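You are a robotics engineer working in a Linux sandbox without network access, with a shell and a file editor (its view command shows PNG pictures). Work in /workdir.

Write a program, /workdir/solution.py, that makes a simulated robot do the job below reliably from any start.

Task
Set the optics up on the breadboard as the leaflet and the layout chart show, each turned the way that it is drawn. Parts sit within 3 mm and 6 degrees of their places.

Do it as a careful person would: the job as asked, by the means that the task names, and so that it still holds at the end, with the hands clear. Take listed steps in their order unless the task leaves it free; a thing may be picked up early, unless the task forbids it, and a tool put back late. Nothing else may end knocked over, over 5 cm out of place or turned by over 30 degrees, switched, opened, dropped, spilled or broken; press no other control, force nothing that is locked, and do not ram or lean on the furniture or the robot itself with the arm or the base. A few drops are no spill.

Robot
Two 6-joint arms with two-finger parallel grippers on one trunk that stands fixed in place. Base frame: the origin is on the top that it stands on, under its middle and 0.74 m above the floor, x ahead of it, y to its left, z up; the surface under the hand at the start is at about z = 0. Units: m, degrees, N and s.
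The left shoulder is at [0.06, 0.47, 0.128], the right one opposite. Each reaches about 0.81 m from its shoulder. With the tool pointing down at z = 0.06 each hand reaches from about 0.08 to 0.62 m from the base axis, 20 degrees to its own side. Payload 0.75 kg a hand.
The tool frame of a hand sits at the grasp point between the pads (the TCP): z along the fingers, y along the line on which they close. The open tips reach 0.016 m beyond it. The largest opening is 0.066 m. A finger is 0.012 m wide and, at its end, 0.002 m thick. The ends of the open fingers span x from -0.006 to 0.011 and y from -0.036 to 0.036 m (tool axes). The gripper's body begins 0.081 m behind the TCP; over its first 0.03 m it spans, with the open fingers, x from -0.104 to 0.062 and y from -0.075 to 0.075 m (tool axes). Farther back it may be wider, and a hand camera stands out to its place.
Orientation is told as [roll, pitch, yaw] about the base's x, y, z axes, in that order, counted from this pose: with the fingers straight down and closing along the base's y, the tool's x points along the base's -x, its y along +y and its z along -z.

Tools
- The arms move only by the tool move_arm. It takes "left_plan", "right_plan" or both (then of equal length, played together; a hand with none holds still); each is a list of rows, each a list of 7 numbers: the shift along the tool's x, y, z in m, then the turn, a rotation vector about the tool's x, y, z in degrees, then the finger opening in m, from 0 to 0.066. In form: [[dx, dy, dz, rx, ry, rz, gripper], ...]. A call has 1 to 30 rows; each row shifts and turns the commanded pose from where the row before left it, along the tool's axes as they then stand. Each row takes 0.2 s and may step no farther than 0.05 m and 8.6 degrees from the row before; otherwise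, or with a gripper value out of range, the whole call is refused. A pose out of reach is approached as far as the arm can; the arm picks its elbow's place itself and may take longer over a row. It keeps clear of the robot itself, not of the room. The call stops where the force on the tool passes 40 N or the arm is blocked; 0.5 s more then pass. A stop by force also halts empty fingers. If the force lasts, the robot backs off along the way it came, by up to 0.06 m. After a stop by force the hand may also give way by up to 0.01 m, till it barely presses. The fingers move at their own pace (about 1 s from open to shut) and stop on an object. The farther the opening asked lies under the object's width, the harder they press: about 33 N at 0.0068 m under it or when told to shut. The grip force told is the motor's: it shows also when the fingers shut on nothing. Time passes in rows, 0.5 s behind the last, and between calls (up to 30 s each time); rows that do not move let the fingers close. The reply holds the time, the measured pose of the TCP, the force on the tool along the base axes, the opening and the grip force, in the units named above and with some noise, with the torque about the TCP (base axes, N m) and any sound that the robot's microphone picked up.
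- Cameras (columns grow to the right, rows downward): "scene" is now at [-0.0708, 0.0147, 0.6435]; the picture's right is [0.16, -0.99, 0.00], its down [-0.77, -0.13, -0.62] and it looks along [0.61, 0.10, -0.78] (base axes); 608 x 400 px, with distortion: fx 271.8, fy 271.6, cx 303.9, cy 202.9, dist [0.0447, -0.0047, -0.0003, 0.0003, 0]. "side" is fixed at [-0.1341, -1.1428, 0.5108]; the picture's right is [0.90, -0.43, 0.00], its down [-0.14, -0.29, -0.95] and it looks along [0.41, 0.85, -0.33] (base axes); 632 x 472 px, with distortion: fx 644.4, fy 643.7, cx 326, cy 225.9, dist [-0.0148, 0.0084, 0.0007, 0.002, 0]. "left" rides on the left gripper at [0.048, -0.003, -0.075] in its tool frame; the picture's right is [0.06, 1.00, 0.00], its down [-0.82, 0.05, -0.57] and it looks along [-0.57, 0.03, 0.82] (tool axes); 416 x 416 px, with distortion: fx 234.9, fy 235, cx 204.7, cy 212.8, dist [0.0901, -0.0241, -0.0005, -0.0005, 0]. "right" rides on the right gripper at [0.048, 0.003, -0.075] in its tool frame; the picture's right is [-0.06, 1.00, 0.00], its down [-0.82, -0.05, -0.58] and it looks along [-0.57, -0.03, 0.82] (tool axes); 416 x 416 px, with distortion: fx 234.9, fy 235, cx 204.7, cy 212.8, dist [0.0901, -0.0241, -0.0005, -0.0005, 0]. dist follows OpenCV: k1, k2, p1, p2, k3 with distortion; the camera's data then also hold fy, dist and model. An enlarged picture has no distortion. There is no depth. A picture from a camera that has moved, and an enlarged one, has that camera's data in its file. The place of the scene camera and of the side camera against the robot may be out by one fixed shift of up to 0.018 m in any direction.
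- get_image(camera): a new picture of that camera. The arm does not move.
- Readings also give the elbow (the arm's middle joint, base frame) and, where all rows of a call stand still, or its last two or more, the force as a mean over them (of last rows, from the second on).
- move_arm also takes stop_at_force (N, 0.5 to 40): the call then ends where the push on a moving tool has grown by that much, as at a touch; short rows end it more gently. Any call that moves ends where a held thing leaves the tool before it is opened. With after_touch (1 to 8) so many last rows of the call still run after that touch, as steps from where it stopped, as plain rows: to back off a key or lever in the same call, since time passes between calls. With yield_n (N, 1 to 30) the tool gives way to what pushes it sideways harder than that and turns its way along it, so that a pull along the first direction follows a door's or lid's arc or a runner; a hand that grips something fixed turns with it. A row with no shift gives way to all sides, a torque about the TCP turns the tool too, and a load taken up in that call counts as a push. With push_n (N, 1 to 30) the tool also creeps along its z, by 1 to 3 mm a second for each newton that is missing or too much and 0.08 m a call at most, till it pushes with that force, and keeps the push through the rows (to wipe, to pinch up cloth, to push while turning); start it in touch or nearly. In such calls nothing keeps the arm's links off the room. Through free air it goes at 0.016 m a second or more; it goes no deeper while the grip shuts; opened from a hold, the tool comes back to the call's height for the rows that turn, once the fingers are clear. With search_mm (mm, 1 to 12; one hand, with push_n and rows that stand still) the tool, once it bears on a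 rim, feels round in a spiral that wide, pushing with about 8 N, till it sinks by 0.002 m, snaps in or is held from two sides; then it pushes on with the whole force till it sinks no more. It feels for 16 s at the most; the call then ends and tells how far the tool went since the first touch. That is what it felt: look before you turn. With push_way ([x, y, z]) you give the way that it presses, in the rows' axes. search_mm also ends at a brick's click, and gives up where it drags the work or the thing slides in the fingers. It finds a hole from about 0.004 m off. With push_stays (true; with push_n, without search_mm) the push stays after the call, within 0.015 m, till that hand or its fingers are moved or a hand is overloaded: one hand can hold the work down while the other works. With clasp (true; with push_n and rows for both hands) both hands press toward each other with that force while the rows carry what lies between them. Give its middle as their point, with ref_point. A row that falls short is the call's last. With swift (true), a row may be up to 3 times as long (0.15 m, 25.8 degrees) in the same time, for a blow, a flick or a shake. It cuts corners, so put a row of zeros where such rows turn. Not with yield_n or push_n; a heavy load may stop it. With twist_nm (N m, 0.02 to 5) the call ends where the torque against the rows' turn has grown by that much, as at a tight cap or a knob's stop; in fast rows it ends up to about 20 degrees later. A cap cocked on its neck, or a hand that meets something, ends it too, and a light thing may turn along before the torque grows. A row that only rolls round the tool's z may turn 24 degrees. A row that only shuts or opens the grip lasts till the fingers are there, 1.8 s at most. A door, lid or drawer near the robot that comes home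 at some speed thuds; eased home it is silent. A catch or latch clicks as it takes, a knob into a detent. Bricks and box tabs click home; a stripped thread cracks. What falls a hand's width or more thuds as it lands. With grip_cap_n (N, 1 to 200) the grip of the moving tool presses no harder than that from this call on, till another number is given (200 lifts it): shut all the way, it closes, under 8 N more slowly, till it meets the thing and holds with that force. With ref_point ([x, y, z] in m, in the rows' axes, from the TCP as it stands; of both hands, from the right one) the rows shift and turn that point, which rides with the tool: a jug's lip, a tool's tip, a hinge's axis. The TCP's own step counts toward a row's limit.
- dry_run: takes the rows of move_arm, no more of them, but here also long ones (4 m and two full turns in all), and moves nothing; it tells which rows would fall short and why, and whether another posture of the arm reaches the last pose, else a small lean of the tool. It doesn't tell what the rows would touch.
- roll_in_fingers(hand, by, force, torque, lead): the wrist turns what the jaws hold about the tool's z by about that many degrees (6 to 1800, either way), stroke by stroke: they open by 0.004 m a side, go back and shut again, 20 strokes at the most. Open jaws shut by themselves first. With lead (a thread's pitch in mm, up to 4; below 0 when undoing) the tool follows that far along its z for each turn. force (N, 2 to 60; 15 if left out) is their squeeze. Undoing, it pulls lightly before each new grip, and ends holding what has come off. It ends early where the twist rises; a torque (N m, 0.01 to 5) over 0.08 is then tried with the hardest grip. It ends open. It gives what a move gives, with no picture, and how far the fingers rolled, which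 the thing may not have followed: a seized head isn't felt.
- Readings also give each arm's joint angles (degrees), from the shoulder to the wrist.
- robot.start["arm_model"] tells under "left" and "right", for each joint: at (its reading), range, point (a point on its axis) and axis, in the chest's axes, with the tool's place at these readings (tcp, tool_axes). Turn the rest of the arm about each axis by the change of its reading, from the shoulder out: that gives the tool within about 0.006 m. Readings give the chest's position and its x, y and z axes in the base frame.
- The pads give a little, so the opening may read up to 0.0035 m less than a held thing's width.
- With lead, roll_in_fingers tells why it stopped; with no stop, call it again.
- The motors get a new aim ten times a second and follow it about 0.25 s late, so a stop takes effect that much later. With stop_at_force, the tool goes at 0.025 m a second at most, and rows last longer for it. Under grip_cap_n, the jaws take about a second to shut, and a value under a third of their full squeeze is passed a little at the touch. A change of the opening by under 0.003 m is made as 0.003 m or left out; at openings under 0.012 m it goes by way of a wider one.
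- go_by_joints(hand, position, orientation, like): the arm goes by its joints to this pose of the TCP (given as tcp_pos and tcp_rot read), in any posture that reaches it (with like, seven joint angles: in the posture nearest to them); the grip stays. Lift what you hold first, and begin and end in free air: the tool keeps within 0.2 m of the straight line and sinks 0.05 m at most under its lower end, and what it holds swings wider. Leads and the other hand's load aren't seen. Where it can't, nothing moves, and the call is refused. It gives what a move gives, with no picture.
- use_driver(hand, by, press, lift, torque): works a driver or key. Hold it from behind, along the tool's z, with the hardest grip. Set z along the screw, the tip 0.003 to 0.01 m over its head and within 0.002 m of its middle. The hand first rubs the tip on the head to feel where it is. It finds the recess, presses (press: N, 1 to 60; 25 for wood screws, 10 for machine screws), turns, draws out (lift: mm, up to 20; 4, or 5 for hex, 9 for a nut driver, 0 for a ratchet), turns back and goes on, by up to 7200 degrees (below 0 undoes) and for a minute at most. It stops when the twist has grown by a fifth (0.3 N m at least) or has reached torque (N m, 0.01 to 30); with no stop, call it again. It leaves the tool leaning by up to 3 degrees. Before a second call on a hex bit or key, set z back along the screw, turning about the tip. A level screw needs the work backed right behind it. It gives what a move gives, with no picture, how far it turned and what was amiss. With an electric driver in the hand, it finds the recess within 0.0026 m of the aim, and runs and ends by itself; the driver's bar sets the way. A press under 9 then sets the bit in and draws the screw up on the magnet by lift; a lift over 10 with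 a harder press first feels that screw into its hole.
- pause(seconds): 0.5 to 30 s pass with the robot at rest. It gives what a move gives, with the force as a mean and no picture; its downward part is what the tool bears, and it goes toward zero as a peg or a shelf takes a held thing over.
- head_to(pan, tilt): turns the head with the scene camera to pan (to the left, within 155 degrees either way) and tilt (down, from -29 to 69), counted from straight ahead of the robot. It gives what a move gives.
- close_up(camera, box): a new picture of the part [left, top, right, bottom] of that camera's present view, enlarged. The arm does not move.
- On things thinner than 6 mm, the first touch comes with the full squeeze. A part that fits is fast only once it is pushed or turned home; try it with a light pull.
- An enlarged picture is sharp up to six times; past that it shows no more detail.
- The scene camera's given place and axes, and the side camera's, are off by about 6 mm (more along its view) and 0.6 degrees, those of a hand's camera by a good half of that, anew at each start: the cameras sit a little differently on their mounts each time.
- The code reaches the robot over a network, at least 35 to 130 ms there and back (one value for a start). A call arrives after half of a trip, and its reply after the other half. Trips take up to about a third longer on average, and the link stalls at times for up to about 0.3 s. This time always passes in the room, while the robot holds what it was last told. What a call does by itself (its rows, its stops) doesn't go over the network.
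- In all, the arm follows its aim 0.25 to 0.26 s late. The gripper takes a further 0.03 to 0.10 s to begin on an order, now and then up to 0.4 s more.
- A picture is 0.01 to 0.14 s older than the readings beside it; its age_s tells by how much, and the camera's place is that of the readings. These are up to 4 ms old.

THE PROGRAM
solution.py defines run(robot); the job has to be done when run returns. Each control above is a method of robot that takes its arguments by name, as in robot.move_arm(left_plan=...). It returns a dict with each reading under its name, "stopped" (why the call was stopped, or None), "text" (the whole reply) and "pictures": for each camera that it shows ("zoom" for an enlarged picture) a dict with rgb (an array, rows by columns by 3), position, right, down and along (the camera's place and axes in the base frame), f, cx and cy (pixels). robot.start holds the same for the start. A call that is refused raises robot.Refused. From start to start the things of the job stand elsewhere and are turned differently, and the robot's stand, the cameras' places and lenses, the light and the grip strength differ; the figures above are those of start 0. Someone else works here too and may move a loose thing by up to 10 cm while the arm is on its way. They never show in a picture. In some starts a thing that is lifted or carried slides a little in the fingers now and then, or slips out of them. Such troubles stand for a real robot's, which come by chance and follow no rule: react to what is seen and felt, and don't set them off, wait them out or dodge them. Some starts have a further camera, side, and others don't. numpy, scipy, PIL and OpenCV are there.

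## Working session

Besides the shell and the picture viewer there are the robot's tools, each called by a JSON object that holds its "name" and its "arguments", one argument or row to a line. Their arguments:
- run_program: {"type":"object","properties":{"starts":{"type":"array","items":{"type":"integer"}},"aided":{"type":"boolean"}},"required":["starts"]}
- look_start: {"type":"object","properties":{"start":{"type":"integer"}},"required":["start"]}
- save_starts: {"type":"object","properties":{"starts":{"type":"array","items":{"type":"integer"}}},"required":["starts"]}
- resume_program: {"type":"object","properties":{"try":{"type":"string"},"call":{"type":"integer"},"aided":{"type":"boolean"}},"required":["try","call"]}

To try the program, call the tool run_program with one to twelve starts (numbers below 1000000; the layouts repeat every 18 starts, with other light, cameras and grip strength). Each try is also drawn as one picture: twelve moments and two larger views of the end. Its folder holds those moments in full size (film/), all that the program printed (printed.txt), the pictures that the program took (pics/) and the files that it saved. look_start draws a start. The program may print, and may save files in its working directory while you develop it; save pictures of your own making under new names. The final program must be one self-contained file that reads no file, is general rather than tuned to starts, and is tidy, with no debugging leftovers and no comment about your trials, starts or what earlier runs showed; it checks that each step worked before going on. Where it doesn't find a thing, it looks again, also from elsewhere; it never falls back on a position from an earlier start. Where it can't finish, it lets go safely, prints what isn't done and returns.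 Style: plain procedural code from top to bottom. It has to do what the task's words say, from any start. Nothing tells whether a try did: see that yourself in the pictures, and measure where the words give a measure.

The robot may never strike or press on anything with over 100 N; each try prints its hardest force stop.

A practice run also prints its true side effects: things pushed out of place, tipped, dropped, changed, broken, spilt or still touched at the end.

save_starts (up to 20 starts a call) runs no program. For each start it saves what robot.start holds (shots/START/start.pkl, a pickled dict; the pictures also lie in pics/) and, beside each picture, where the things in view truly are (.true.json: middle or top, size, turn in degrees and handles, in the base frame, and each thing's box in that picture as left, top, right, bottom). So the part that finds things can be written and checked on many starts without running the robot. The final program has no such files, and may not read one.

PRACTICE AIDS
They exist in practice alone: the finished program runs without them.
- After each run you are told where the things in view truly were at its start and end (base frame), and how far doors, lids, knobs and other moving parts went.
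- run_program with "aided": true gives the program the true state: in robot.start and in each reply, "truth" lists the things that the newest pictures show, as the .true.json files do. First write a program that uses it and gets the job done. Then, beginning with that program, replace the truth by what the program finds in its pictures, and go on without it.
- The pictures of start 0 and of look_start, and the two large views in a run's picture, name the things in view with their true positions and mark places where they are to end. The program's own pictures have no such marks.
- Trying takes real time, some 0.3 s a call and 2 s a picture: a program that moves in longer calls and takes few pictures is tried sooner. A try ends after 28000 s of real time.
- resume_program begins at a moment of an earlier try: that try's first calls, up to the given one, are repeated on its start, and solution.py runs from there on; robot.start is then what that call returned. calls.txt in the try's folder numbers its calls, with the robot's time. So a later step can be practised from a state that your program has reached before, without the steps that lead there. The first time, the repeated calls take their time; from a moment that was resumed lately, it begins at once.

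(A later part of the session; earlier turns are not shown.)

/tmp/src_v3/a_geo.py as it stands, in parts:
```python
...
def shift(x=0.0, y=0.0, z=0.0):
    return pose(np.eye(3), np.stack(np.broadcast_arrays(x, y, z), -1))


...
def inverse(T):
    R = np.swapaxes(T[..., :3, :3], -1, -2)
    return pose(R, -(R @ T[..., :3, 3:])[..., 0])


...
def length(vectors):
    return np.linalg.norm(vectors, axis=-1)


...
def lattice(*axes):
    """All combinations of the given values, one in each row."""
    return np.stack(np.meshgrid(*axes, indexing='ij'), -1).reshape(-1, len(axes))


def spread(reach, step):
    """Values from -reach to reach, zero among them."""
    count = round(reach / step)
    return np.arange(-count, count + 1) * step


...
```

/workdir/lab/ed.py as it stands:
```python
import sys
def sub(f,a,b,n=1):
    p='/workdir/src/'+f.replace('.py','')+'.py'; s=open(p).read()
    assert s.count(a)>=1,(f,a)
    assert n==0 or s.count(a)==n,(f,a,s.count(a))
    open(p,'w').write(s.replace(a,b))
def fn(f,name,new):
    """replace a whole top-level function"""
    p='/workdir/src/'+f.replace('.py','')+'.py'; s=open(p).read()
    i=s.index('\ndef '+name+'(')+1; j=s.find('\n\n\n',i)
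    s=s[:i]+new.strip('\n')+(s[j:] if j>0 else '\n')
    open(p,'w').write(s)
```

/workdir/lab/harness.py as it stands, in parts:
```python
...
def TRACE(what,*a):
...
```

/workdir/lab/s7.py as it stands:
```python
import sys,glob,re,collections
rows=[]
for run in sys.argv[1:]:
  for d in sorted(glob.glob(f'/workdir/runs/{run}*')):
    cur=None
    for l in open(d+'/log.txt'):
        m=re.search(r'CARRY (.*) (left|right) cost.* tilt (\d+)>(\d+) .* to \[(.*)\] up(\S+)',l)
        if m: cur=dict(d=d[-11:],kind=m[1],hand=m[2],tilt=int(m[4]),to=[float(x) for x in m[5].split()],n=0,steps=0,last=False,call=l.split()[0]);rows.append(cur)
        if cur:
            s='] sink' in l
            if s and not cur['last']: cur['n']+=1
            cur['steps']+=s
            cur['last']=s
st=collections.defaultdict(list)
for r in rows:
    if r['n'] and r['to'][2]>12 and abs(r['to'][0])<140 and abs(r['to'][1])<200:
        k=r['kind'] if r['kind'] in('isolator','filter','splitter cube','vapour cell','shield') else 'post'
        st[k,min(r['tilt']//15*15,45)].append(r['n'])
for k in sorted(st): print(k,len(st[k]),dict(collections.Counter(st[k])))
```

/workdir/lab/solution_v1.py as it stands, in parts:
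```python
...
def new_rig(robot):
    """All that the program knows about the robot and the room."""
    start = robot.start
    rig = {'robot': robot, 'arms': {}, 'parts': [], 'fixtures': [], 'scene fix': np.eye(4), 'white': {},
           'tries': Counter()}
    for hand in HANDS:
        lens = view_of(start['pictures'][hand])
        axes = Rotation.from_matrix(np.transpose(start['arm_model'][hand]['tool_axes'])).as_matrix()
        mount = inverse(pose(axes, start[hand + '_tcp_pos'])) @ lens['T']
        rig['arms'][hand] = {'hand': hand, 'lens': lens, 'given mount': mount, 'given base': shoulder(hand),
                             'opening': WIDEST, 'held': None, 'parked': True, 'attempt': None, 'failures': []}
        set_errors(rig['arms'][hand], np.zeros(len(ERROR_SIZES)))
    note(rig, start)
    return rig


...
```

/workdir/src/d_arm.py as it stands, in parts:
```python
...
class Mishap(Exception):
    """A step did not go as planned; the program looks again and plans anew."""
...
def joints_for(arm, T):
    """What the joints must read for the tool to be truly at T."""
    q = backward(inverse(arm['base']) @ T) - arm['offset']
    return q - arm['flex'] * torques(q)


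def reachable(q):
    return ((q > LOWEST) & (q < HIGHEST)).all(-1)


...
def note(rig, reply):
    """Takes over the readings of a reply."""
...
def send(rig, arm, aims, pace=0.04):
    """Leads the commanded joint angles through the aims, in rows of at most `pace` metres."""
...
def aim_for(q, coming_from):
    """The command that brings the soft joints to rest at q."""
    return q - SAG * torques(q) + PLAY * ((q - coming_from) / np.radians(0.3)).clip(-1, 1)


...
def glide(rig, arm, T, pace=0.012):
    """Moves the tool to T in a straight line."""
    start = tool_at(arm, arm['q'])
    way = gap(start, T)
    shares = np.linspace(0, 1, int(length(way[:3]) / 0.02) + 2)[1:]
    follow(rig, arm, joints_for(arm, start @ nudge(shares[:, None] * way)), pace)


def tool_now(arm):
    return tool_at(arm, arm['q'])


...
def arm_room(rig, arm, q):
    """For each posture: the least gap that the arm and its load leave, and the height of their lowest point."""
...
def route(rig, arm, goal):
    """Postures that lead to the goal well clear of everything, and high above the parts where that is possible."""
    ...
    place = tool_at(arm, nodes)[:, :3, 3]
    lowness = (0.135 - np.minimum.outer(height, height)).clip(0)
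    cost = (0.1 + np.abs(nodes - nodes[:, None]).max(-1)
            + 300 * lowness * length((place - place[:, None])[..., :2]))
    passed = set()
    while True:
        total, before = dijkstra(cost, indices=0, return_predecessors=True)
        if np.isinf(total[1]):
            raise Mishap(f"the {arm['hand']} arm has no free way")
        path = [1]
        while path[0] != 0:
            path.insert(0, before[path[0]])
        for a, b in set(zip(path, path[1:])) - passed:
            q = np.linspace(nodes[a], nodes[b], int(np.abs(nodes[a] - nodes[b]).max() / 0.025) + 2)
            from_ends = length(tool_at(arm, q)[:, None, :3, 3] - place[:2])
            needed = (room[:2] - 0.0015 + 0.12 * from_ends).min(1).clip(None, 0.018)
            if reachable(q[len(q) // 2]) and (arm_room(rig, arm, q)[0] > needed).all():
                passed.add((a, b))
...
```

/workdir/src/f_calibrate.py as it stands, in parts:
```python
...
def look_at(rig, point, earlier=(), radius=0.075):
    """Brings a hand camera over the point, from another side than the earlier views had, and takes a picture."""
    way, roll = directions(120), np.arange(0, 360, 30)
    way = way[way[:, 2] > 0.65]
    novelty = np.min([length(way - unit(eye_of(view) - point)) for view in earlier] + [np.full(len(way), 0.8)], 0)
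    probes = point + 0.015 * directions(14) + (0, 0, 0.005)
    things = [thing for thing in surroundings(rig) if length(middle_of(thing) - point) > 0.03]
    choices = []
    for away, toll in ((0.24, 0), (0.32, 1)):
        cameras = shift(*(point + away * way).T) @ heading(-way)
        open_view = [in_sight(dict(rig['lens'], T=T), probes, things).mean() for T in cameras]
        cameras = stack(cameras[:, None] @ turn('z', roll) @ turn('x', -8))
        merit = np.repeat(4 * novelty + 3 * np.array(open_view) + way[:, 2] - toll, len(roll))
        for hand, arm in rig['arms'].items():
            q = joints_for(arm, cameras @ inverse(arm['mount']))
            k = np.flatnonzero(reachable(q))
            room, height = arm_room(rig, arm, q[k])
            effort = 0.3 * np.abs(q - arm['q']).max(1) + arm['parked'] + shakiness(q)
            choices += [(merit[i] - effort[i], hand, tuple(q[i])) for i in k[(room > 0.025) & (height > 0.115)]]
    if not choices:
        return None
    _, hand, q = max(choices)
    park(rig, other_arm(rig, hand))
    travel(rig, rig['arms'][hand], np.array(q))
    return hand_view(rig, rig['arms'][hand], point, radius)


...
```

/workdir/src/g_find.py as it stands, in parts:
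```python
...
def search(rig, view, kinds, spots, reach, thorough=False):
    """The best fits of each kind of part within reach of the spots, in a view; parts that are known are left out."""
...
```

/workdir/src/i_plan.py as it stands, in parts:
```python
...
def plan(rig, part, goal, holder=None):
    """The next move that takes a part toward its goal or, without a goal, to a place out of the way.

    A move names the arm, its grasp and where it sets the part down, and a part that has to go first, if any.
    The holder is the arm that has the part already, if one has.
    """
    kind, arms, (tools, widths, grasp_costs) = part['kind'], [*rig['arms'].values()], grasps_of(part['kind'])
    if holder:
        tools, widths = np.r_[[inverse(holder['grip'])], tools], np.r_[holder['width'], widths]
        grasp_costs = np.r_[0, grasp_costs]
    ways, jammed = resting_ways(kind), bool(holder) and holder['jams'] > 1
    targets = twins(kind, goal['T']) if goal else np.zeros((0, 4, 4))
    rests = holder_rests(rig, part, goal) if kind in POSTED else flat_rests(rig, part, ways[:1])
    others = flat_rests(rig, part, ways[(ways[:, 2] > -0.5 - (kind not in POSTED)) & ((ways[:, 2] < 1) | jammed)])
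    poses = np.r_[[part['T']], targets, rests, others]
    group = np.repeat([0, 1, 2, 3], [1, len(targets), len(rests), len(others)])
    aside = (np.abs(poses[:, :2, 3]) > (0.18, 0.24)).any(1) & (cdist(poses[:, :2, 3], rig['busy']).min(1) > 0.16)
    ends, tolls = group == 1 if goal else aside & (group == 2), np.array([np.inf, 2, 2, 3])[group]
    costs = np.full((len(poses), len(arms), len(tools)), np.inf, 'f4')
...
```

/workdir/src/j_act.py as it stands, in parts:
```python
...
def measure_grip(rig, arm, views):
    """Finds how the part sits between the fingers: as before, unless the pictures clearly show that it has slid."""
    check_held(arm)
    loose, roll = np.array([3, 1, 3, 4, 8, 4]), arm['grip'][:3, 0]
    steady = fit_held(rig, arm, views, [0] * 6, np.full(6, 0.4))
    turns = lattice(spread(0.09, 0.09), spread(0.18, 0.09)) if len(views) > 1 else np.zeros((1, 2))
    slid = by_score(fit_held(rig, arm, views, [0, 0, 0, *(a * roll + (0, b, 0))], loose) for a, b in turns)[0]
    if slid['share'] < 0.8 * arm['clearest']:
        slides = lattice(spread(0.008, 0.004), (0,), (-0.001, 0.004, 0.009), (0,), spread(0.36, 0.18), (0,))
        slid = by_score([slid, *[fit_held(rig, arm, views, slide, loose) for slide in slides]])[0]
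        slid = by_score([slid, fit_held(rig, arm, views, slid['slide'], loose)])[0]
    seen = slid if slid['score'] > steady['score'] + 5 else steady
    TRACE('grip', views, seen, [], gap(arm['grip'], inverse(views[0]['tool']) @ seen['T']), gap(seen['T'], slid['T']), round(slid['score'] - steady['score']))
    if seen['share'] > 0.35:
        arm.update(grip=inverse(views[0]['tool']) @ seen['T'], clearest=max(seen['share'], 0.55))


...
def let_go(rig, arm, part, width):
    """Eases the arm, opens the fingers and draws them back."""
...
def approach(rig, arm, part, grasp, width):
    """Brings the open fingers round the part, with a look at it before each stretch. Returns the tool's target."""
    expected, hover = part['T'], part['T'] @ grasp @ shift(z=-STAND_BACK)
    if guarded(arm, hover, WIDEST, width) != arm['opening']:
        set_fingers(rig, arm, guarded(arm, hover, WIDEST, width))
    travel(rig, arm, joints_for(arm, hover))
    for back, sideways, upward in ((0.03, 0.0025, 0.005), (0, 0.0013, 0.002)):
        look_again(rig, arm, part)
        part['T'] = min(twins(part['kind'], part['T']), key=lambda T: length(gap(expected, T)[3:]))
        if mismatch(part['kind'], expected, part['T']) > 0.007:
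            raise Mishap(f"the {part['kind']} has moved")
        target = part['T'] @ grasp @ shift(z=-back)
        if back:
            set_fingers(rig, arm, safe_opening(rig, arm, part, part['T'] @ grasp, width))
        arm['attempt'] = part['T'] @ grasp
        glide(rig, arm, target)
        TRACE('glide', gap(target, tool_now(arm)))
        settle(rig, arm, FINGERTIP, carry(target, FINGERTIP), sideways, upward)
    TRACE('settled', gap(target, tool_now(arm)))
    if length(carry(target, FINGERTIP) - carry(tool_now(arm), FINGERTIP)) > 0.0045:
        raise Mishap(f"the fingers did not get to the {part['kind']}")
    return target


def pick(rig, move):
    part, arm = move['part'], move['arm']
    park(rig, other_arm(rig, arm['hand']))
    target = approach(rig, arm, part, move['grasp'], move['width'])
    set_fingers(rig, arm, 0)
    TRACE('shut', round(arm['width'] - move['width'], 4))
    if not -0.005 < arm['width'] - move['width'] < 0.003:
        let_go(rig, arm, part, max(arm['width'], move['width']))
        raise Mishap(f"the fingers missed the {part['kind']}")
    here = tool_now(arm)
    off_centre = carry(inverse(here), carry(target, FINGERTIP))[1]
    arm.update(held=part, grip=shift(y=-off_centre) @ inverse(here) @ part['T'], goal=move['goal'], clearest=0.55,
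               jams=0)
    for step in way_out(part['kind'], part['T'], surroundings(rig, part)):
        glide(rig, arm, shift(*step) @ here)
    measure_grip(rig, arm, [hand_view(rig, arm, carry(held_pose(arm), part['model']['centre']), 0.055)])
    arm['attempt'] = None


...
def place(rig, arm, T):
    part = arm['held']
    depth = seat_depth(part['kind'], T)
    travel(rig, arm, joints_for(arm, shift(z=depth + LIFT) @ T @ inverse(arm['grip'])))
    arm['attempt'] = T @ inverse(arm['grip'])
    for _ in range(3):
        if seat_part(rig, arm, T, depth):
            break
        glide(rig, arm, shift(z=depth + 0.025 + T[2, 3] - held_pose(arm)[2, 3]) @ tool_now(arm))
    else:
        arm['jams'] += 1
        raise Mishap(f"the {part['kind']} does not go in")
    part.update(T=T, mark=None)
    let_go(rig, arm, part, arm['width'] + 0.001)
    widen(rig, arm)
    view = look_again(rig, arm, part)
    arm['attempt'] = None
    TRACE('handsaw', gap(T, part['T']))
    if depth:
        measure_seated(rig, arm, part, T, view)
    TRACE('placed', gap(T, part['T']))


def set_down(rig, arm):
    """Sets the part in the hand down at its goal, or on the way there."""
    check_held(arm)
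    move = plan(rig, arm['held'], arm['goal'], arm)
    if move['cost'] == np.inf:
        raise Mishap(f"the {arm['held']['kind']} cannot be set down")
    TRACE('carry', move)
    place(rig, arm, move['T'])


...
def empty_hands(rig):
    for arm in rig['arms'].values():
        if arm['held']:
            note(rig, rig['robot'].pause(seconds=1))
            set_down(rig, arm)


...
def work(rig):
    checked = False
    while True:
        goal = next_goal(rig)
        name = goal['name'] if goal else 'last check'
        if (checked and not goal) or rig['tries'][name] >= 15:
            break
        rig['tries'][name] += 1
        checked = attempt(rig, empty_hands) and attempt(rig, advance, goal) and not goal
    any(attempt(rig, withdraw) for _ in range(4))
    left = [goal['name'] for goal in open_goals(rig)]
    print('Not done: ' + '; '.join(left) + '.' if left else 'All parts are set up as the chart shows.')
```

View /tmp/m.png

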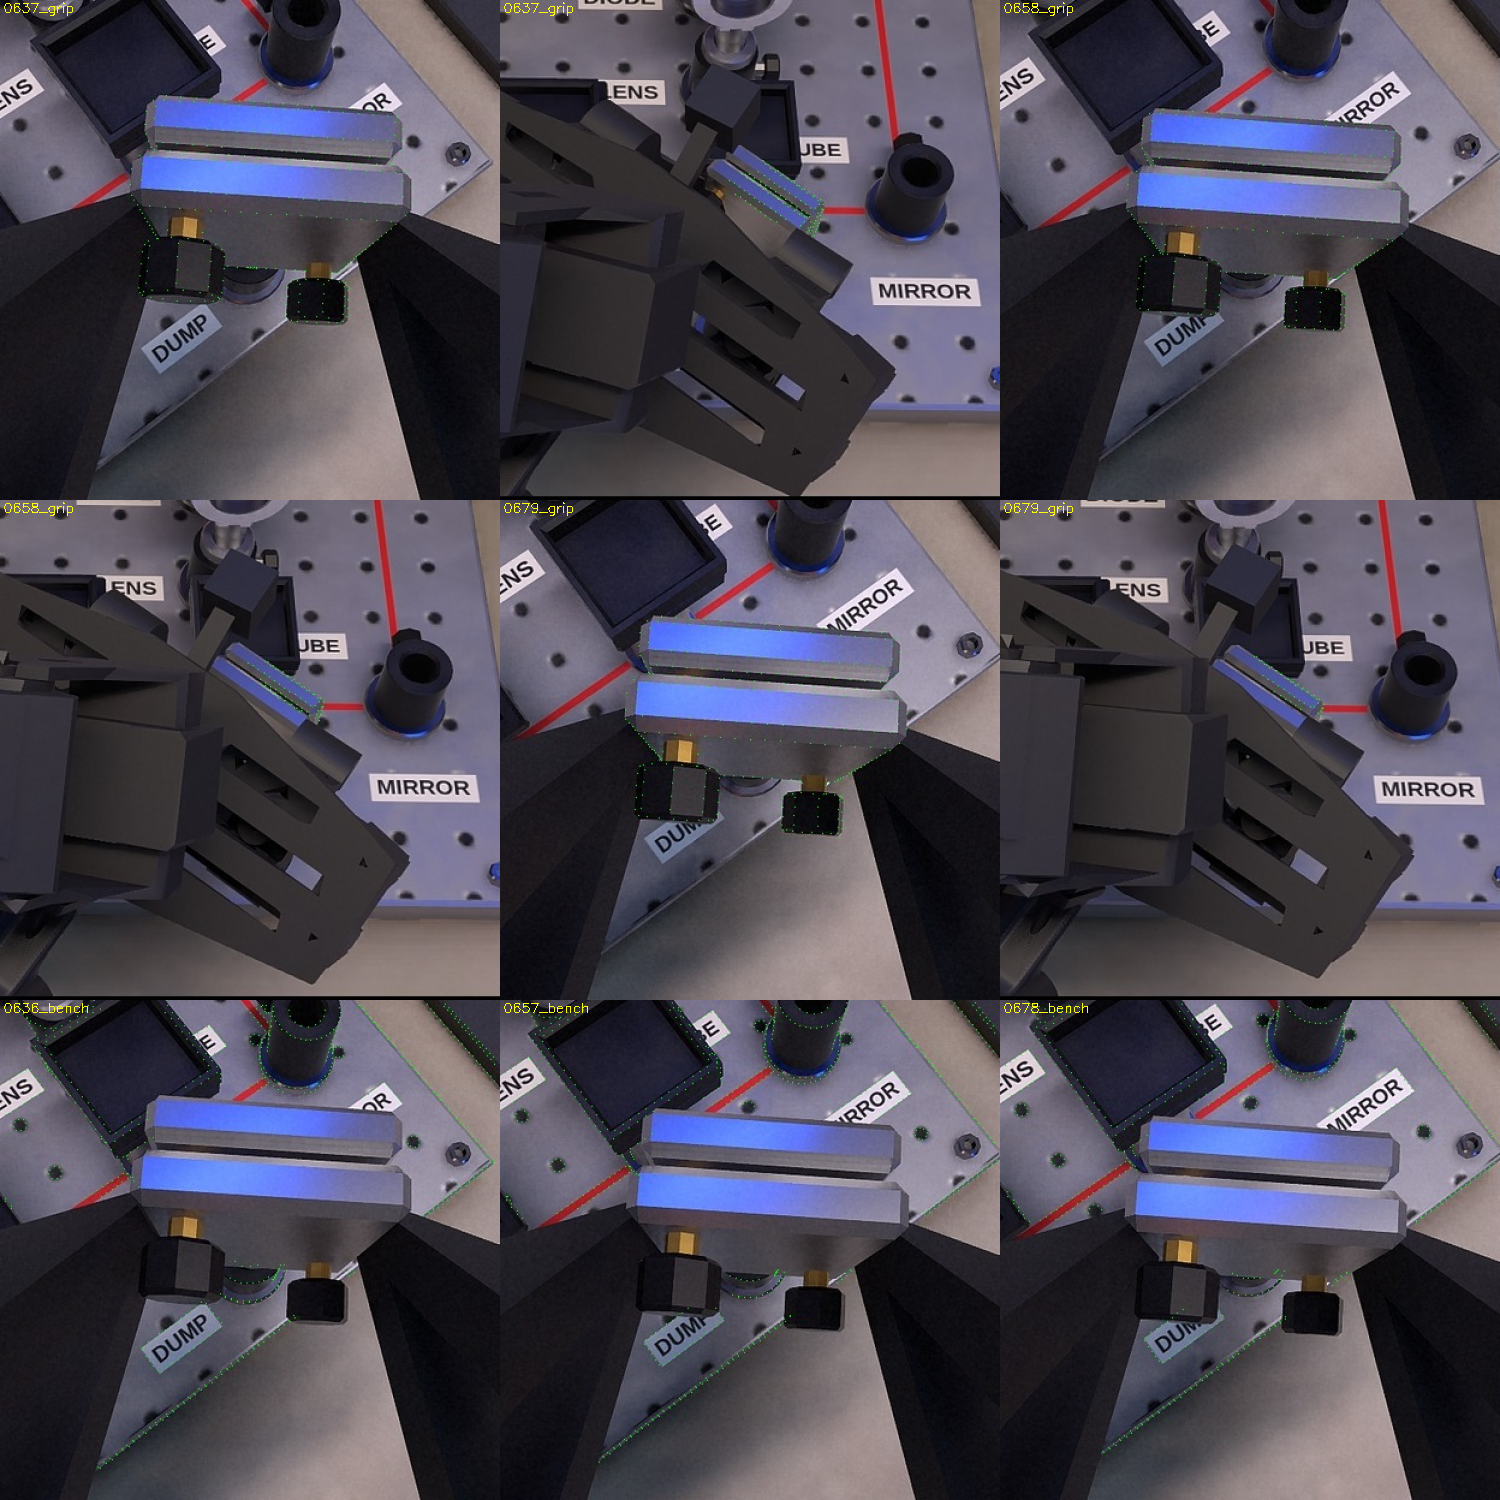

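```bash
cd /workdir/lab; sed -i "s#/workdir/runs/{run}\*')):#/workdir/runs/{run}*/log.txt')):#; s#open(d+'/log.txt')#open(d)#" s7.py; python s7.py 024 025 026 027 028 029; cat > s8.py <<'E'
import sys,glob,re,collections,numpy as np
# for posted insertions: aside at the first reading with height < 1.2, and whether it went in without lifting
out=[]
for run in sys.argv[1:]:
  for d in sorted(glob.glob(f'/workdir/runs/{run}*/log.txt')):
    seq=[];kind=None
    for l in open(d):
        m=re.search(r'CARRY (.*) (left|right) cost.* tilt (\d+)>(\d+) .* to \[(.*)\] up(\S+)',l)
        if m: kind=m[1];tilt=int(m[4]);to=[float(x) for x in m[5].split()]
        m=re.search(r'sink (\S+) (\S+) .*\] (\d+)',l)
        if m: seq.append((float(m[1]),float(m[2]),int(m[3])))
        elif seq:
            if kind not in('isolator','filter','splitter cube','vapour cell','shield') and abs(to[2]-20)<1: out.append((kind,tilt,seq))
            seq=[]
print(len(out),'ok',sum(s[-1][0]<-3 for _,_,s in out))
print('steps',collections.Counter(len(s) for _,_,s in out))
for k,t,s in out:
    if len(s)>7: print(k[:6],t,'OK ' if s[-1][0]<-3 else 'JAM',' '.join(f'{h}/{a}' for h,a,p in s))
E
python s8.py 024 026 027 028 029
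```

```text
('filter', 0) 3 {1: 2, 2: 1}
('filter', 15) 2 {1: 2}
('filter', 30) 2 {1: 1, 2: 1}
('filter', 45) 2 {1: 2}
('isolator', 0) 5 {1: 5}
('isolator', 15) 2 {1: 2}
('isolator', 30) 4 {1: 4}
('isolator', 45) 1 {1: 1}
('post', 0) 32 {1: 29, 2: 3}
('post', 15) 33 {1: 30, 3: 2, 2: 1}
('post', 30) 27 {1: 20, 3: 3, 2: 4}
('post', 45) 39 {1: 36, 2: 2, 3: 1}
('shield', 0) 3 {1: 3}
('shield', 15) 2 {1: 2}
('shield', 30) 2 {1: 2}
('splitter cube', 0) 3 {1: 2, 2: 1}
('splitter cube', 15) 4 {1: 3, 3: 1}
('splitter cube', 45) 1 {1: 1}
('vapour cell', 0) 2 {1: 2}
('vapour cell', 15) 3 {1: 3}
('vapour cell', 30) 2 {1: 2}
153 ok 125
steps Counter({6: 29, 7: 22, 5: 20, 8: 18, 11: 14, 9: 10, 4: 10, 10: 8, 14: 8, 13: 4, 12: 3, 16: 3, 15: 3, 3: 1})
iris 45 OK  8.2/4.4 9.9/1.5 2.8/0.5 -0.3/0.4 -1.5/1.5 -1.7/1.7 -1.7/1.6 -1.7/1.7 -5.7/2.4
half-w 45 OK  9.1/2.5 2.4/1.7 -0.4/1.5 -0.6/1.2 -1.9/1.3 -0.8/1.3 -0.3/1.9 -0.9/0.0 -0.8/1.1 -3.2/0.6
fibre  44 OK  6.2/2.4 4.5/2.2 4.7/0.8 3.6/1.1 -0.8/0.7 -1.8/1.3 -1.8/1.2 -4.0/0.9
photod 1 OK  10.1/1.0 4.9/0.5 4.4/2.3 3.3/2.8 2.2/0.5 0.9/1.0 -2.0/0.3 -5.9/0.6
photod 0 JAM 9.6/2.2 3.4/0.7 -0.9/0.5 -2.4/1.4 -2.4/1.4 -2.4/1.4 -2.3/1.1 -2.3/1.0 -2.3/1.0 -2.2/0.5 -2.0/0.8 -2.0/0.8 -2.0/0.9
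photod 0 OK  8.0/2.6 7.1/1.8 5.1/0.3 1.4/1.4 0.3/1.1 -1.2/0.5 -1.8/0.9 -6.9/2.1
mirror 45 OK  6.1/4.2 6.0/0.9 3.8/1.4 0.3/0.5 -1.3/1.4 -2.4/1.5 -2.6/1.3 -2.6/1.2 -3.4/1.4
mirror 0 JAM 9.0/2.5 1.8/0.5 -0.5/1.7 -1.0/1.4 -1.2/0.6 -2.0/0.6 -2.1/0.8 -2.2/0.9 -2.2/1.0 -2.3/0.9 -2.3/0.9
mirror 0 OK  4.4/2.4 4.8/1.6 4.7/1.6 4.5/0.4 3.0/1.5 1.2/0.4 -1.7/0.8 -4.8/1.6
mirror 60 OK  8.5/2.0 4.1/1.9 2.6/1.6 1.8/0.3 -0.4/1.0 -0.6/1.3 -1.6/1.6 -2.4/1.5 -2.6/1.5 -2.8/1.5 -4.8/1.5
quarte 26 JAM 10.2/1.6 0.9/2.1 0.4/2.1 -0.4/1.5 -0.1/1.8 -1.2/1.8 -1.1/1.5 -0.5/0.8 -0.7/0.7 -0.9/0.7 -1.0/0.5 -1.5/0.7 -1.7/1.1
quarte 26 JAM 8.2/1.7 8.1/1.6 5.5/2.0 1.5/1.7 -0.2/2.1 0.4/1.4 0.1/0.6 -0.0/1.1 -1.8/1.3 -2.2/1.2 -2.2/1.3 -2.2/1.0 -2.2/1.1 -2.2/1.3
quarte 26 JAM 5.3/2.8 5.5/2.8 6.7/0.7 6.5/0.8 6.1/0.3 5.1/0.4 3.2/0.8 0.5/1.1 -2.8/1.1 -2.8/1.1 -3.0/0.8
half-w 15 JAM 1.2/2.8 2.3/1.0 0.8/0.9 -0.6/0.5 -2.8/1.5 -1.0/1.9 0.9/3.3 1.4/0.2 1.5/0.1 1.5/0.2 1.6/0.2
iris 16 OK  9.5/3.2 7.3/1.8 0.7/2.2 -2.1/3.1 0.4/0.9 0.1/1.2 1.2/2.1 1.7/1.5 0.9/2.9 -4.0/1.6
iris 30 OK  2.0/2.3 3.0/1.8 3.3/1.7 4.5/1.8 4.4/1.6 3.3/1.0 1.2/1.2 0.5/2.7 1.1/1.2 -4.4/0.7
half-w 44 OK  1.8/3.0 2.3/2.5 3.9/0.9 3.9/0.4 4.3/1.0 4.1/0.2 4.0/0.3 2.4/0.7 -1.3/1.6 -1.3/1.6 -0.7/0.9 -5.1/0.2
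lens 30 OK  3.1/2.2 2.4/1.4 2.2/0.5 2.3/0.9 2.6/1.7 2.1/1.0 2.1/0.2 -0.2/1.1 -0.2/1.0 0.3/0.4 -0.4/1.4 -1.6/0.4 -5.2/0.3
mirror 45 OK  6.3/4.6 7.5/0.9 6.1/1.9 0.2/1.0 -0.3/1.0 -0.5/1.2 -0.4/1.2 -2.4/0.7 -7.7/0.7
quarte 30 OK  2.2/1.6 2.8/1.5 3.4/0.3 3.0/1.3 3.4/0.9 3.4/0.8 3.4/1.2 -0.1/0.5 -1.6/0.7 -1.4/1.6 -7.0/0.2
iris 30 JAM 1.2/0.9 1.4/0.3 -2.5/0.4 -2.6/0.7 -2.5/0.9 -2.0/1.5 -1.7/1.0 0.4/0.4
iris 30 JAM 4.5/1.9 4.8/2.2 5.1/1.6 3.1/1.7 3.9/2.6 5.2/1.9 5.1/1.3 3.2/0.8 -0.8/2.7 -0.5/1.0 -0.6/1.2 -0.7/1.1 -1.5/1.2 -0.9/1.5 -0.9/1.4 -0.7/1.3
iris 30 JAM 4.0/1.4 3.3/1.0 1.6/2.6 2.0/0.3 2.0/1.7 0.1/2.3 0.5/1.6 0.8/0.8 1.6/1.7 1.2/1.3 1.7/1.7 0.8/0.4 0.7/0.3 0.6/0.3 0.5/0.3
iris 28 JAM 2.9/1.2 2.5/2.2 3.9/1.1 3.9/1.0 1.6/2.2 5.0/0.9 2.8/1.1 -0.4/2.3 -0.2/1.4 0.2/1.2 -0.2/0.9 -2.2/1.3 -1.8/0.3 -1.8/0.4 -1.8/0.4 -2.0/0.4
iris 28 JAM 2.9/1.3 2.6/0.5 1.3/1.2 1.5/0.5 1.5/0.5 1.7/1.9 0.8/0.9 -0.2/2.9 0.0/1.1 0.0/1.1
iris 28 OK  2.4/1.7 3.3/0.2 3.5/0.3 3.5/0.0 3.4/0.5 3.0/1.1 0.8/0.7 -2.4/0.2 -5.8/0.6
lens 30 JAM 1.5/1.6 1.8/0.8 1.7/1.5 2.5/1.3 2.2/2.0 1.6/0.7 1.2/0.9 1.0/2.5 -0.1/2.0 -0.2/0.8 -0.1/0.9 -0.1/0.7
lens 30 JAM 3.7/2.2 3.1/0.7 2.0/0.6 1.0/0.4 1.0/2.0 2.2/1.9 2.6/1.0 -1.0/1.4 -0.9/0.9 -0.3/1.3 -0.6/0.8 -0.6/0.7 -0.7/0.7 -2.3/0.7 -2.5/0.6
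lens 30 OK  3.0/2.2 3.3/0.2 2.4/0.6 2.6/0.8 2.6/0.8 2.7/1.6 3.1/1.4 1.4/0.9 -0.8/0.7 -5.8/0.8
photod 45 OK  3.1/2.2 3.0/0.5 3.2/0.6 1.8/1.9 2.1/1.2 2.6/0.8 2.6/0.7 1.8/0.7 -0.6/0.7 -4.1/1.2
beam d 1 JAM 9.1/1.7 1.1/1.7 1.0/1.6 -0.1/2.0 -0.3/1.4 -0.3/1.4 -0.4/0.6 -3.0/0.4
iris 45 OK  6.4/5.6 8.2/1.8 5.3/1.7 0.4/2.0 -0.5/0.9 -1.0/2.0 -3.0/0.7 -8.0/1.1
iris 15 OK  3.2/2.7 3.6/1.4 3.3/1.6 3.5/0.5 2.2/1.8 1.9/1.1 0.8/0.4 -4.3/0.4
fibre  30 JAM 8.2/2.7 8.2/0.4 3.0/1.0 2.0/1.1 -1.0/1.3 -1.1/1.3 -1.4/1.5 -1.8/1.8 -2.0/1.7 -2.0/1.8 -2.0/1.1 -2.0/1.1 -1.9/1.4 -1.8/0.5 -1.8/0.5 -1.7/0.6
photod 44 JAM 8.3/3.7 7.2/1.4 6.6/2.9 3.9/0.8 0.7/0.6 -0.5/0.9 -0.7/1.1 -1.3/1.3 -1.4/1.0 -1.4/1.0 -1.4/1.1 -1.5/1.2 -1.5/1.3 -1.5/0.6
mirror 0 JAM 8.2/2.9 6.7/1.1 4.3/1.0 0.1/1.7 -0.0/1.7 0.0/1.1 -0.1/1.2 -0.2/1.1 -0.4/1.3 -0.4/0.8 -1.1/0.6 -1.1/0.4 -1.2/0.4 -1.2/0.4 -1.2/0.3
mirror 0 OK  5.0/2.8 5.3/1.4 5.2/1.0 5.6/1.2 5.1/1.2 1.3/2.6 1.2/1.0 -0.6/0.9 -1.2/1.3 -1.3/1.3 -3.6/0.8
mirror 60 OK  8.4/7.2 11.1/0.5 3.7/1.2 0.0/0.5 -0.3/1.0 -0.7/1.4 -0.7/1.3 -0.8/1.3 -0.8/0.9 -0.9/0.7 -4.2/0.8
mirror 45 OK  7.3/2.7 6.5/1.8 5.7/1.4 1.6/0.9 -1.5/1.3 -1.5/1.5 -1.5/1.5 -1.7/1.4 -3.2/0.3
iris 36 OK  3.1/1.7 3.3/2.1 4.1/0.4 3.2/1.0 4.1/1.0 3.5/1.1 4.0/0.6 1.3/1.0 -1.1/0.7 -2.7/0.5 -7.8/1.4
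photod 30 OK  10.0/4.7 10.4/1.5 4.6/0.6 -0.6/1.6 -1.4/1.0 -1.6/1.0 -2.2/1.0 -2.3/1.1 -3.2/1.2
mirror 45 OK  7.3/4.3 4.5/2.0 4.8/1.2 2.4/0.4 0.1/0.8 -0.1/2.3 -2.5/2.4 -2.6/2.4 -4.3/1.1
mirror 44 OK  7.3/5.3 9.4/0.9 3.7/0.3 0.0/0.6 -1.5/1.8 -1.7/2.0 -2.7/1.8 -3.1/1.9
quarte 26 OK  7.9/4.7 6.0/2.6 6.6/1.6 4.0/2.0 2.9/0.9 0.0/0.8 -2.1/0.9 -4.9/1.8
beam d 0 OK  8.6/1.7 4.8/1.2 1.7/2.5 1.1/1.4 0.6/1.3 0.2/0.7 0.2/1.2 0.1/1.2 -2.9/0.9 -2.8/1.0 -2.3/0.8 -3.9/0.8
iris 30 OK  8.3/1.4 4.6/0.8 -0.4/1.3 -0.9/1.4 -1.0/1.4 -1.0/0.8 -1.0/0.8 -5.7/0.2
half-w 45 JAM 8.2/2.1 1.0/1.6 1.7/0.5 -1.8/0.7 -1.3/1.9 -2.3/0.5 -2.4/0.6 -2.5/0.7 -2.5/0.8 -2.5/0.8 -2.5/0.8
fibre  15 OK  7.8/1.8 7.6/1.5 5.8/0.4 0.7/1.6 -1.1/1.7 -1.1/1.0 -1.1/1.0 -1.6/0.6 -6.4/0.4
lens 1 OK  5.0/2.6 5.1/1.9 5.2/1.0 5.1/1.3 2.8/0.2 -0.1/0.7 -1.5/0.9 -5.3/2.0
mirror 45 OK  7.7/4.7 8.8/0.1 5.4/0.8 0.9/1.9 0.4/1.1 0.3/1.0 -0.8/1.6 -0.9/1.7 -2.1/2.1 -2.4/2.0 -4.4/0.1
iris 30 OK  3.4/2.4 3.8/2.1 4.9/0.9 4.9/0.5 3.8/1.3 3.2/1.3 3.4/0.1 0.6/1.3 -0.3/0.8 -2.9/0.5 -3.1/1.1
fibre  45 OK  7.2/4.2 6.7/3.6 7.9/1.9 5.0/1.8 1.2/1.3 -1.4/1.0 -2.8/1.8 -3.6/0.6
fibre  1 OK  8.1/4.1 7.1/1.7 3.9/1.1 -0.6/1.2 -0.6/1.1 -0.6/0.9 -1.9/1.3 -2.1/1.6 -3.6/1.7
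lens 0 OK  9.4/1.3 4.1/1.1 -0.4/2.1 -0.7/1.8 -1.0/0.5 -1.9/1.4 -2.6/1.5 -3.4/1.2
mirror 45 JAM 5.4/8.5 7.3/0.7 3.8/1.1 0.6/0.7 -1.2/2.5 -1.3/2.5 -1.4/1.9 -2.2/1.5 -2.2/1.5 -2.7/2.2 -2.6/2.5 -2.5/2.7 -2.0/2.4 -2.0/2.3
mirror 45 JAM 7.2/6.5 7.7/1.6 4.0/1.4 1.3/1.6 0.5/1.3 -0.0/0.5 -0.6/1.3 -0.7/1.4 -0.9/1.3 -1.1/0.9 -1.1/1.1 -1.4/1.1 -1.3/1.0 -1.3/0.8
mirror 45 OK  5.9/6.0 6.9/1.2 3.8/1.2 0.6/1.5 -0.2/0.7 -1.9/2.0 -2.0/2.1 -3.1/1.9
fibre  44 JAM 7.4/2.9 7.4/0.8 4.2/0.6 -0.1/1.6 -0.6/1.6 -1.4/0.9 -2.3/1.3 -2.3/1.4 -2.4/1.4 -2.0/0.7 -1.9/0.7 -1.9/0.7 -1.8/0.5 -1.7/0.4
fibre  44 OK  7.8/4.3 7.6/0.7 4.3/1.0 1.1/1.5 -0.5/1.3 -1.0/0.4 -2.0/0.9 -5.5/2.2
photod 30 JAM 1.6/1.2 -1.2/1.5 -1.0/1.6 -0.7/1.5 -0.3/1.4 0.0/1.3 1.4/1.0 1.9/1.5 2.0/1.6 1.8/1.7 -0.7/1.6
photod 30 OK  1.9/3.3 3.6/0.8 3.8/0.8 3.1/1.3 2.9/1.0 3.3/2.2 2.2/1.4 1.9/0.3 -2.2/0.3 -3.8/1.2
mirror 15 OK  9.2/2.1 1.0/2.8 0.9/1.3 0.7/1.2 0.6/0.5 0.2/0.7 -2.8/0.4 -3.1/0.4
lens 60 OK  6.8/4.6 9.8/0.8 1.0/0.7 -1.1/0.2 -1.4/0.6 -1.7/1.6 -1.8/1.7 -4.0/2.0
mirror 45 OK  6.0/3.8 6.0/2.2 2.3/1.7 1.7/1.8 2.5/1.5 2.6/1.7 1.5/0.9 -0.6/0.8 -0.9/1.3 -3.0/2.4 -3.8/2.3
half-w 26 OK  11.4/2.0 -1.3/1.6 -0.4/1.7 -0.8/0.8 -1.8/0.4 -2.7/0.7 -2.7/0.8 -2.8/0.9 -4.3/0.6
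photod 45 JAM 7.5/4.2 8.8/1.5 4.9/1.4 -0.5/1.8 -0.9/0.6 -0.8/1.0 -1.3/1.1 -1.6/1.2 -1.7/1.2 -1.9/0.4 -1.9/0.4 -1.9/0.3 -2.0/0.3
photod 45 OK  2.4/5.1 3.1/0.8 4.3/1.3 3.5/0.3 -0.4/0.3 -0.6/1.2 -2.0/1.3 -2.0/1.6 -1.9/0.6 -2.4/1.2 -8.0/1.0
mirror 44 JAM 7.9/4.9 8.6/1.2 3.9/1.0 0.9/1.4 0.8/1.4 -0.5/0.7 -0.9/1.5 -1.2/1.8 -1.4/1.7 -2.2/0.4 -2.2/0.4 -2.3/0.3 -2.4/0.3 -2.4/0.3
mirror 44 JAM 7.6/5.3 10.2/0.7 4.2/0.9 -0.2/0.7 -0.8/1.3 -0.9/1.6 -0.8/1.5 -0.8/1.5 -1.2/1.8 -0.8/0.7 -0.8/0.7 -0.8/0.7 -0.8/0.7 -0.8/0.7
mirror 44 JAM 7.1/6.4 9.5/1.0 5.4/0.7 0.5/1.4 0.4/1.3 0.3/1.3 0.5/1.0 -0.7/1.4 -0.8/1.5 -0.8/1.5 -0.8/1.5 -1.1/0.8 -1.1/0.8 -1.1/0.8
mirror 40 OK  6.3/6.2 8.2/0.7 1.2/2.3 2.4/1.8 1.8/1.7 0.8/0.7 0.1/0.4 -0.8/1.7 -2.7/2.0 -3.6/2.0
```

```bash
cd /workdir; cp -r src /tmp/src_v4; grep -n "def new_rig" -A22 src/*.py; cat > /tmp/e.py <<'E'
from ed import *
fn('j_act','check_held','''
def check_held(rig, arm):
    """Gives the held part up as lost if the fingers have closed much farther, and frees them."""
    part = arm['held']
    low = tool_now(arm)[2, 3] - arm['taken at'] < 0.03
    if arm['width'] < 0.004 or (low and arm['width'] < arm['pinch'] - 0.004):
        try:
            let_go(rig, arm, part, arm['pinch'])
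        finally:
            arm['held'] = part['T'] = None
        raise Mishap(f"the {part['kind']} has slipped out of the fingers")
''')
E
echo
```

```text
src/f_calibrate.py:16:def new_rig(robot):
src/f_calibrate.py-17-    """All that the program knows about the robot and the room."""
src/f_calibrate.py-18-    start = robot.start
src/f_calibrate.py-19-    rig = {'robot': robot, 'arms': {}, 'parts': [], 'fixtures': [], 'scene fix': np.eye(4), 'white': {},
src/f_calibrate.py-20-           'tries': Counter(), 'busy': [(0, 0)], 'unfound': []}
src/f_calibrate.py-21-    for hand in HANDS:
src/f_calibrate.py-22-        lens = view_of(start['pictures'][hand])
src/f_calibrate.py-23-        axes = Rotation.from_matrix(np.transpose(start['arm_model'][hand]['tool_axes'])).as_matrix()
src/f_calibrate.py-24-        mount = inverse(pose(axes, start[hand + '_tcp_pos'])) @ lens['T']
src/f_calibrate.py-25-        rig['arms'][hand] = {'hand': hand, 'lens': lens, 'given mount': mount, 'given base': shoulder(hand),
src/f_calibrate.py-26-                             'opening': WIDEST, 'held': None, 'parked': True, 'attempt': None, 'failures': [], 'jams': 0}
src/f_calibrate.py-27-        set_errors(rig['arms'][hand], np.zeros(len(ERROR_SIZES)))
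src/f_calibrate.py-28-    note(rig, start)
src/f_calibrate.py-29-    return rig
src/f_calibrate.py-30-
src/f_calibrate.py-31-
src/f_calibrate.py-32-def set_errors(arm, errors):
src/f_calibrate.py-33-    offset, mount, base, flex = np.split(errors * ERROR_SIZES, 4)
src/f_calibrate.py-34-    arm.update(errors=errors, offset=offset, mount=arm['given mount'] @ nudge(mount),
src/f_calibrate.py-35-               base=arm['given base'] @ nudge(base), flex=flex)
src/f_calibrate.py-36-
src/f_calibrate.py-37-
src/f_calibrate.py-38-def board_marks():
```

```bash
cd /workdir; cat > /tmp/e.py <<'E'
from ed import *
fn('j_act','check_held','''
def check_held(rig, arm):
    """Gives the held part up as lost if the fingers are empty or have only caught another piece of it where it fell."""
    part, low = arm['held'], arm_room(rig, arm, arm['q'][None])[1][0] < 0.05
    if arm['width'] < (arm['pinch'] - 0.004 if low else 0.004):
        part['T'], arm['held'], arm['opening'] = None, None, arm['pinch']
        if low:
            let_go(rig, arm, part, arm['pinch'])
        raise Mishap(f"the {part['kind']} has slipped out of the fingers")
''')
sub('j_act','    check_held(arm)\n','    check_held(rig, arm)\n',2)
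sub('j_act',"""goal=move['goal'], clearest=0.55,
               jams=0)""","""goal=move['goal'],
               pinch=arm['width'], clearest=0.55, setbacks=0)""")
sub('j_act',"""        arm['jams'] += 1
""","")
sub('i_plan',"holder['jams'] > 1","holder['setbacks'] > 1")
sub('f_calibrate',"""'failures': [], 'jams': 0}""","""'failures': []}""")
fn('j_act','set_down','''
def leave_anywhere(rig, arm):
    """Sets the held part down just as it hangs, on a roomy spot of the table."""
    part, tool = arm['held'], tool_now(arm)
    spots = lattice(spread(0.24, 0.02), spread(0.6, 0.02))
    tools = shift(*(spots - tool[:2, 3]).T, -arm_room(rig, arm, arm['q'][None])[1][0]) @ tool
    over, down = [joints_for(arm, shift(z=height) @ tools) for height in (0.025, 0)]
    room = arm_room(rig, arm, over)[0] - 0.01 * length(spots)
    best = np.where(reachable(over) & reachable(down), room, -1).argmax()
    travel(rig, arm, over[best])
    glide(rig, arm, tools[best])
    part['T'] = None
    let_go(rig, arm, part, arm['width'] + 0.001)


def set_down(rig, arm):
    """Sets the part in the hand down at its goal, or on the way there, or anywhere if neither can be done."""
    check_held(rig, arm)
    move = plan(rig, arm['held'], arm['goal'], arm)
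    if move['cost'] == np.inf or arm['setbacks'] > 3:
        leave_anywhere(rig, arm)
    else:
        TRACE('carry', move)
        place(rig, arm, move['T'])
''')
sub('j_act',"""        if arm['held']:
            note(rig""","""        if arm['held']:
            arm['setbacks'] += 1
            note(rig""")
sub('j_act',"for _ in range(4))\n    left","for _ in range(6))\n    left")
sub('j_act',"travel(rig, arm, joints_for(arm, hover))","travel(rig, arm, joints_for(arm, hover), part['T'] @ grasp)")
sub('j_act',"""    travel(rig, arm, joints_for(arm, shift(z=depth + LIFT) @ T @ inverse(arm['grip'])))
    arm['attempt'] = T @ inverse(arm['grip'])
""","""    tool = T @ inverse(arm['grip'])
    travel(rig, arm, joints_for(arm, shift(z=depth + LIFT) @ tool), tool)
    arm['attempt'] = tool
""")
sub('d_arm',"""            raise Mishap(f"the {arm['hand']} arm has no free way")
        path = [1]""","""            return None
        path = [1]""")
fn('d_arm','travel','''
def travel(rig, arm, goal, bound_for=None):
    """Goes to the goal. Without a free way, a hand that is hemmed in draws back, or else its errand is shunned."""
    path = route(rig, arm, goal)
    arm['parked'] = arm['parked'] and path is None
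    if path is None:
        if arm_room(rig, arm, arm['q'][None])[0][0] < 0.012:
            glide(rig, arm, shift(z=0.03) @ tool_now(arm) if arm['held'] else tool_now(arm) @ shift(z=-0.03))
        else:
            arm['attempt'] = bound_for
        raise Mishap(f"the {arm['hand']} arm has no free way")
    aims = aim_for(path, np.r_[[arm['q']], path[:-1]])
    send(rig, arm, np.repeat(aims, 2, axis=0)[:-1])
''')
E
cd lab; PYTHONPATH=. python /tmp/e.py; cd ..; grep -n "route(\|travel(" src/*.py; cat lab/wrapper.py; grep -n "def shift" -A8 src/a_geo.py
```

```text
src/d_arm.py:285:def route(rig, arm, goal):
src/d_arm.py:323:def travel(rig, arm, goal, bound_for=None):
src/d_arm.py:325:    path = route(rig, arm, goal)
src/d_arm.py:344:        travel(rig, arm, parked(arm))
src/f_calibrate.py:130:        travel(rig, arm, q)
src/f_calibrate.py:188:    travel(rig, rig['arms'][hand], np.array(q))
src/j_act.py:114:    travel(rig, arm, joints_for(arm, hover), part['T'] @ grasp)
src/j_act.py:216:    travel(rig, arm, joints_for(arm, shift(z=depth + LIFT) @ tool), tool)
src/j_act.py:243:    travel(rig, arm, over[best])
src/j_act.py:266:    travel(rig, arm, joints_for(arm, tool @ shift(z=-STAND_BACK)))
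import sys; sys.path.insert(0,'/workdir/lab')
from harness import *
from j_act import *
def run(robot):
    tee();rig=new_rig(Proxy(robot))
    try: work(rig)
    except SystemError: print('WATCHDOG')
    log('END',round(time.time()-S['t0']))
34:def shift(x=0.0, y=0.0, z=0.0):
35-    return pose(np.eye(3), np.stack(np.broadcast_arrays(x, y, z), -1))
36-
37-
38-def spin(axis, radians):
39-    """Rotation matrices about the axis 'x', 'y' or 'z'."""
40-    k = 'xyz'.index(axis)
41-    i, j = (k + 1) % 3, (k + 2) % 3
42-    R = np.zeros(np.shape(radians) + (3, 3))
```

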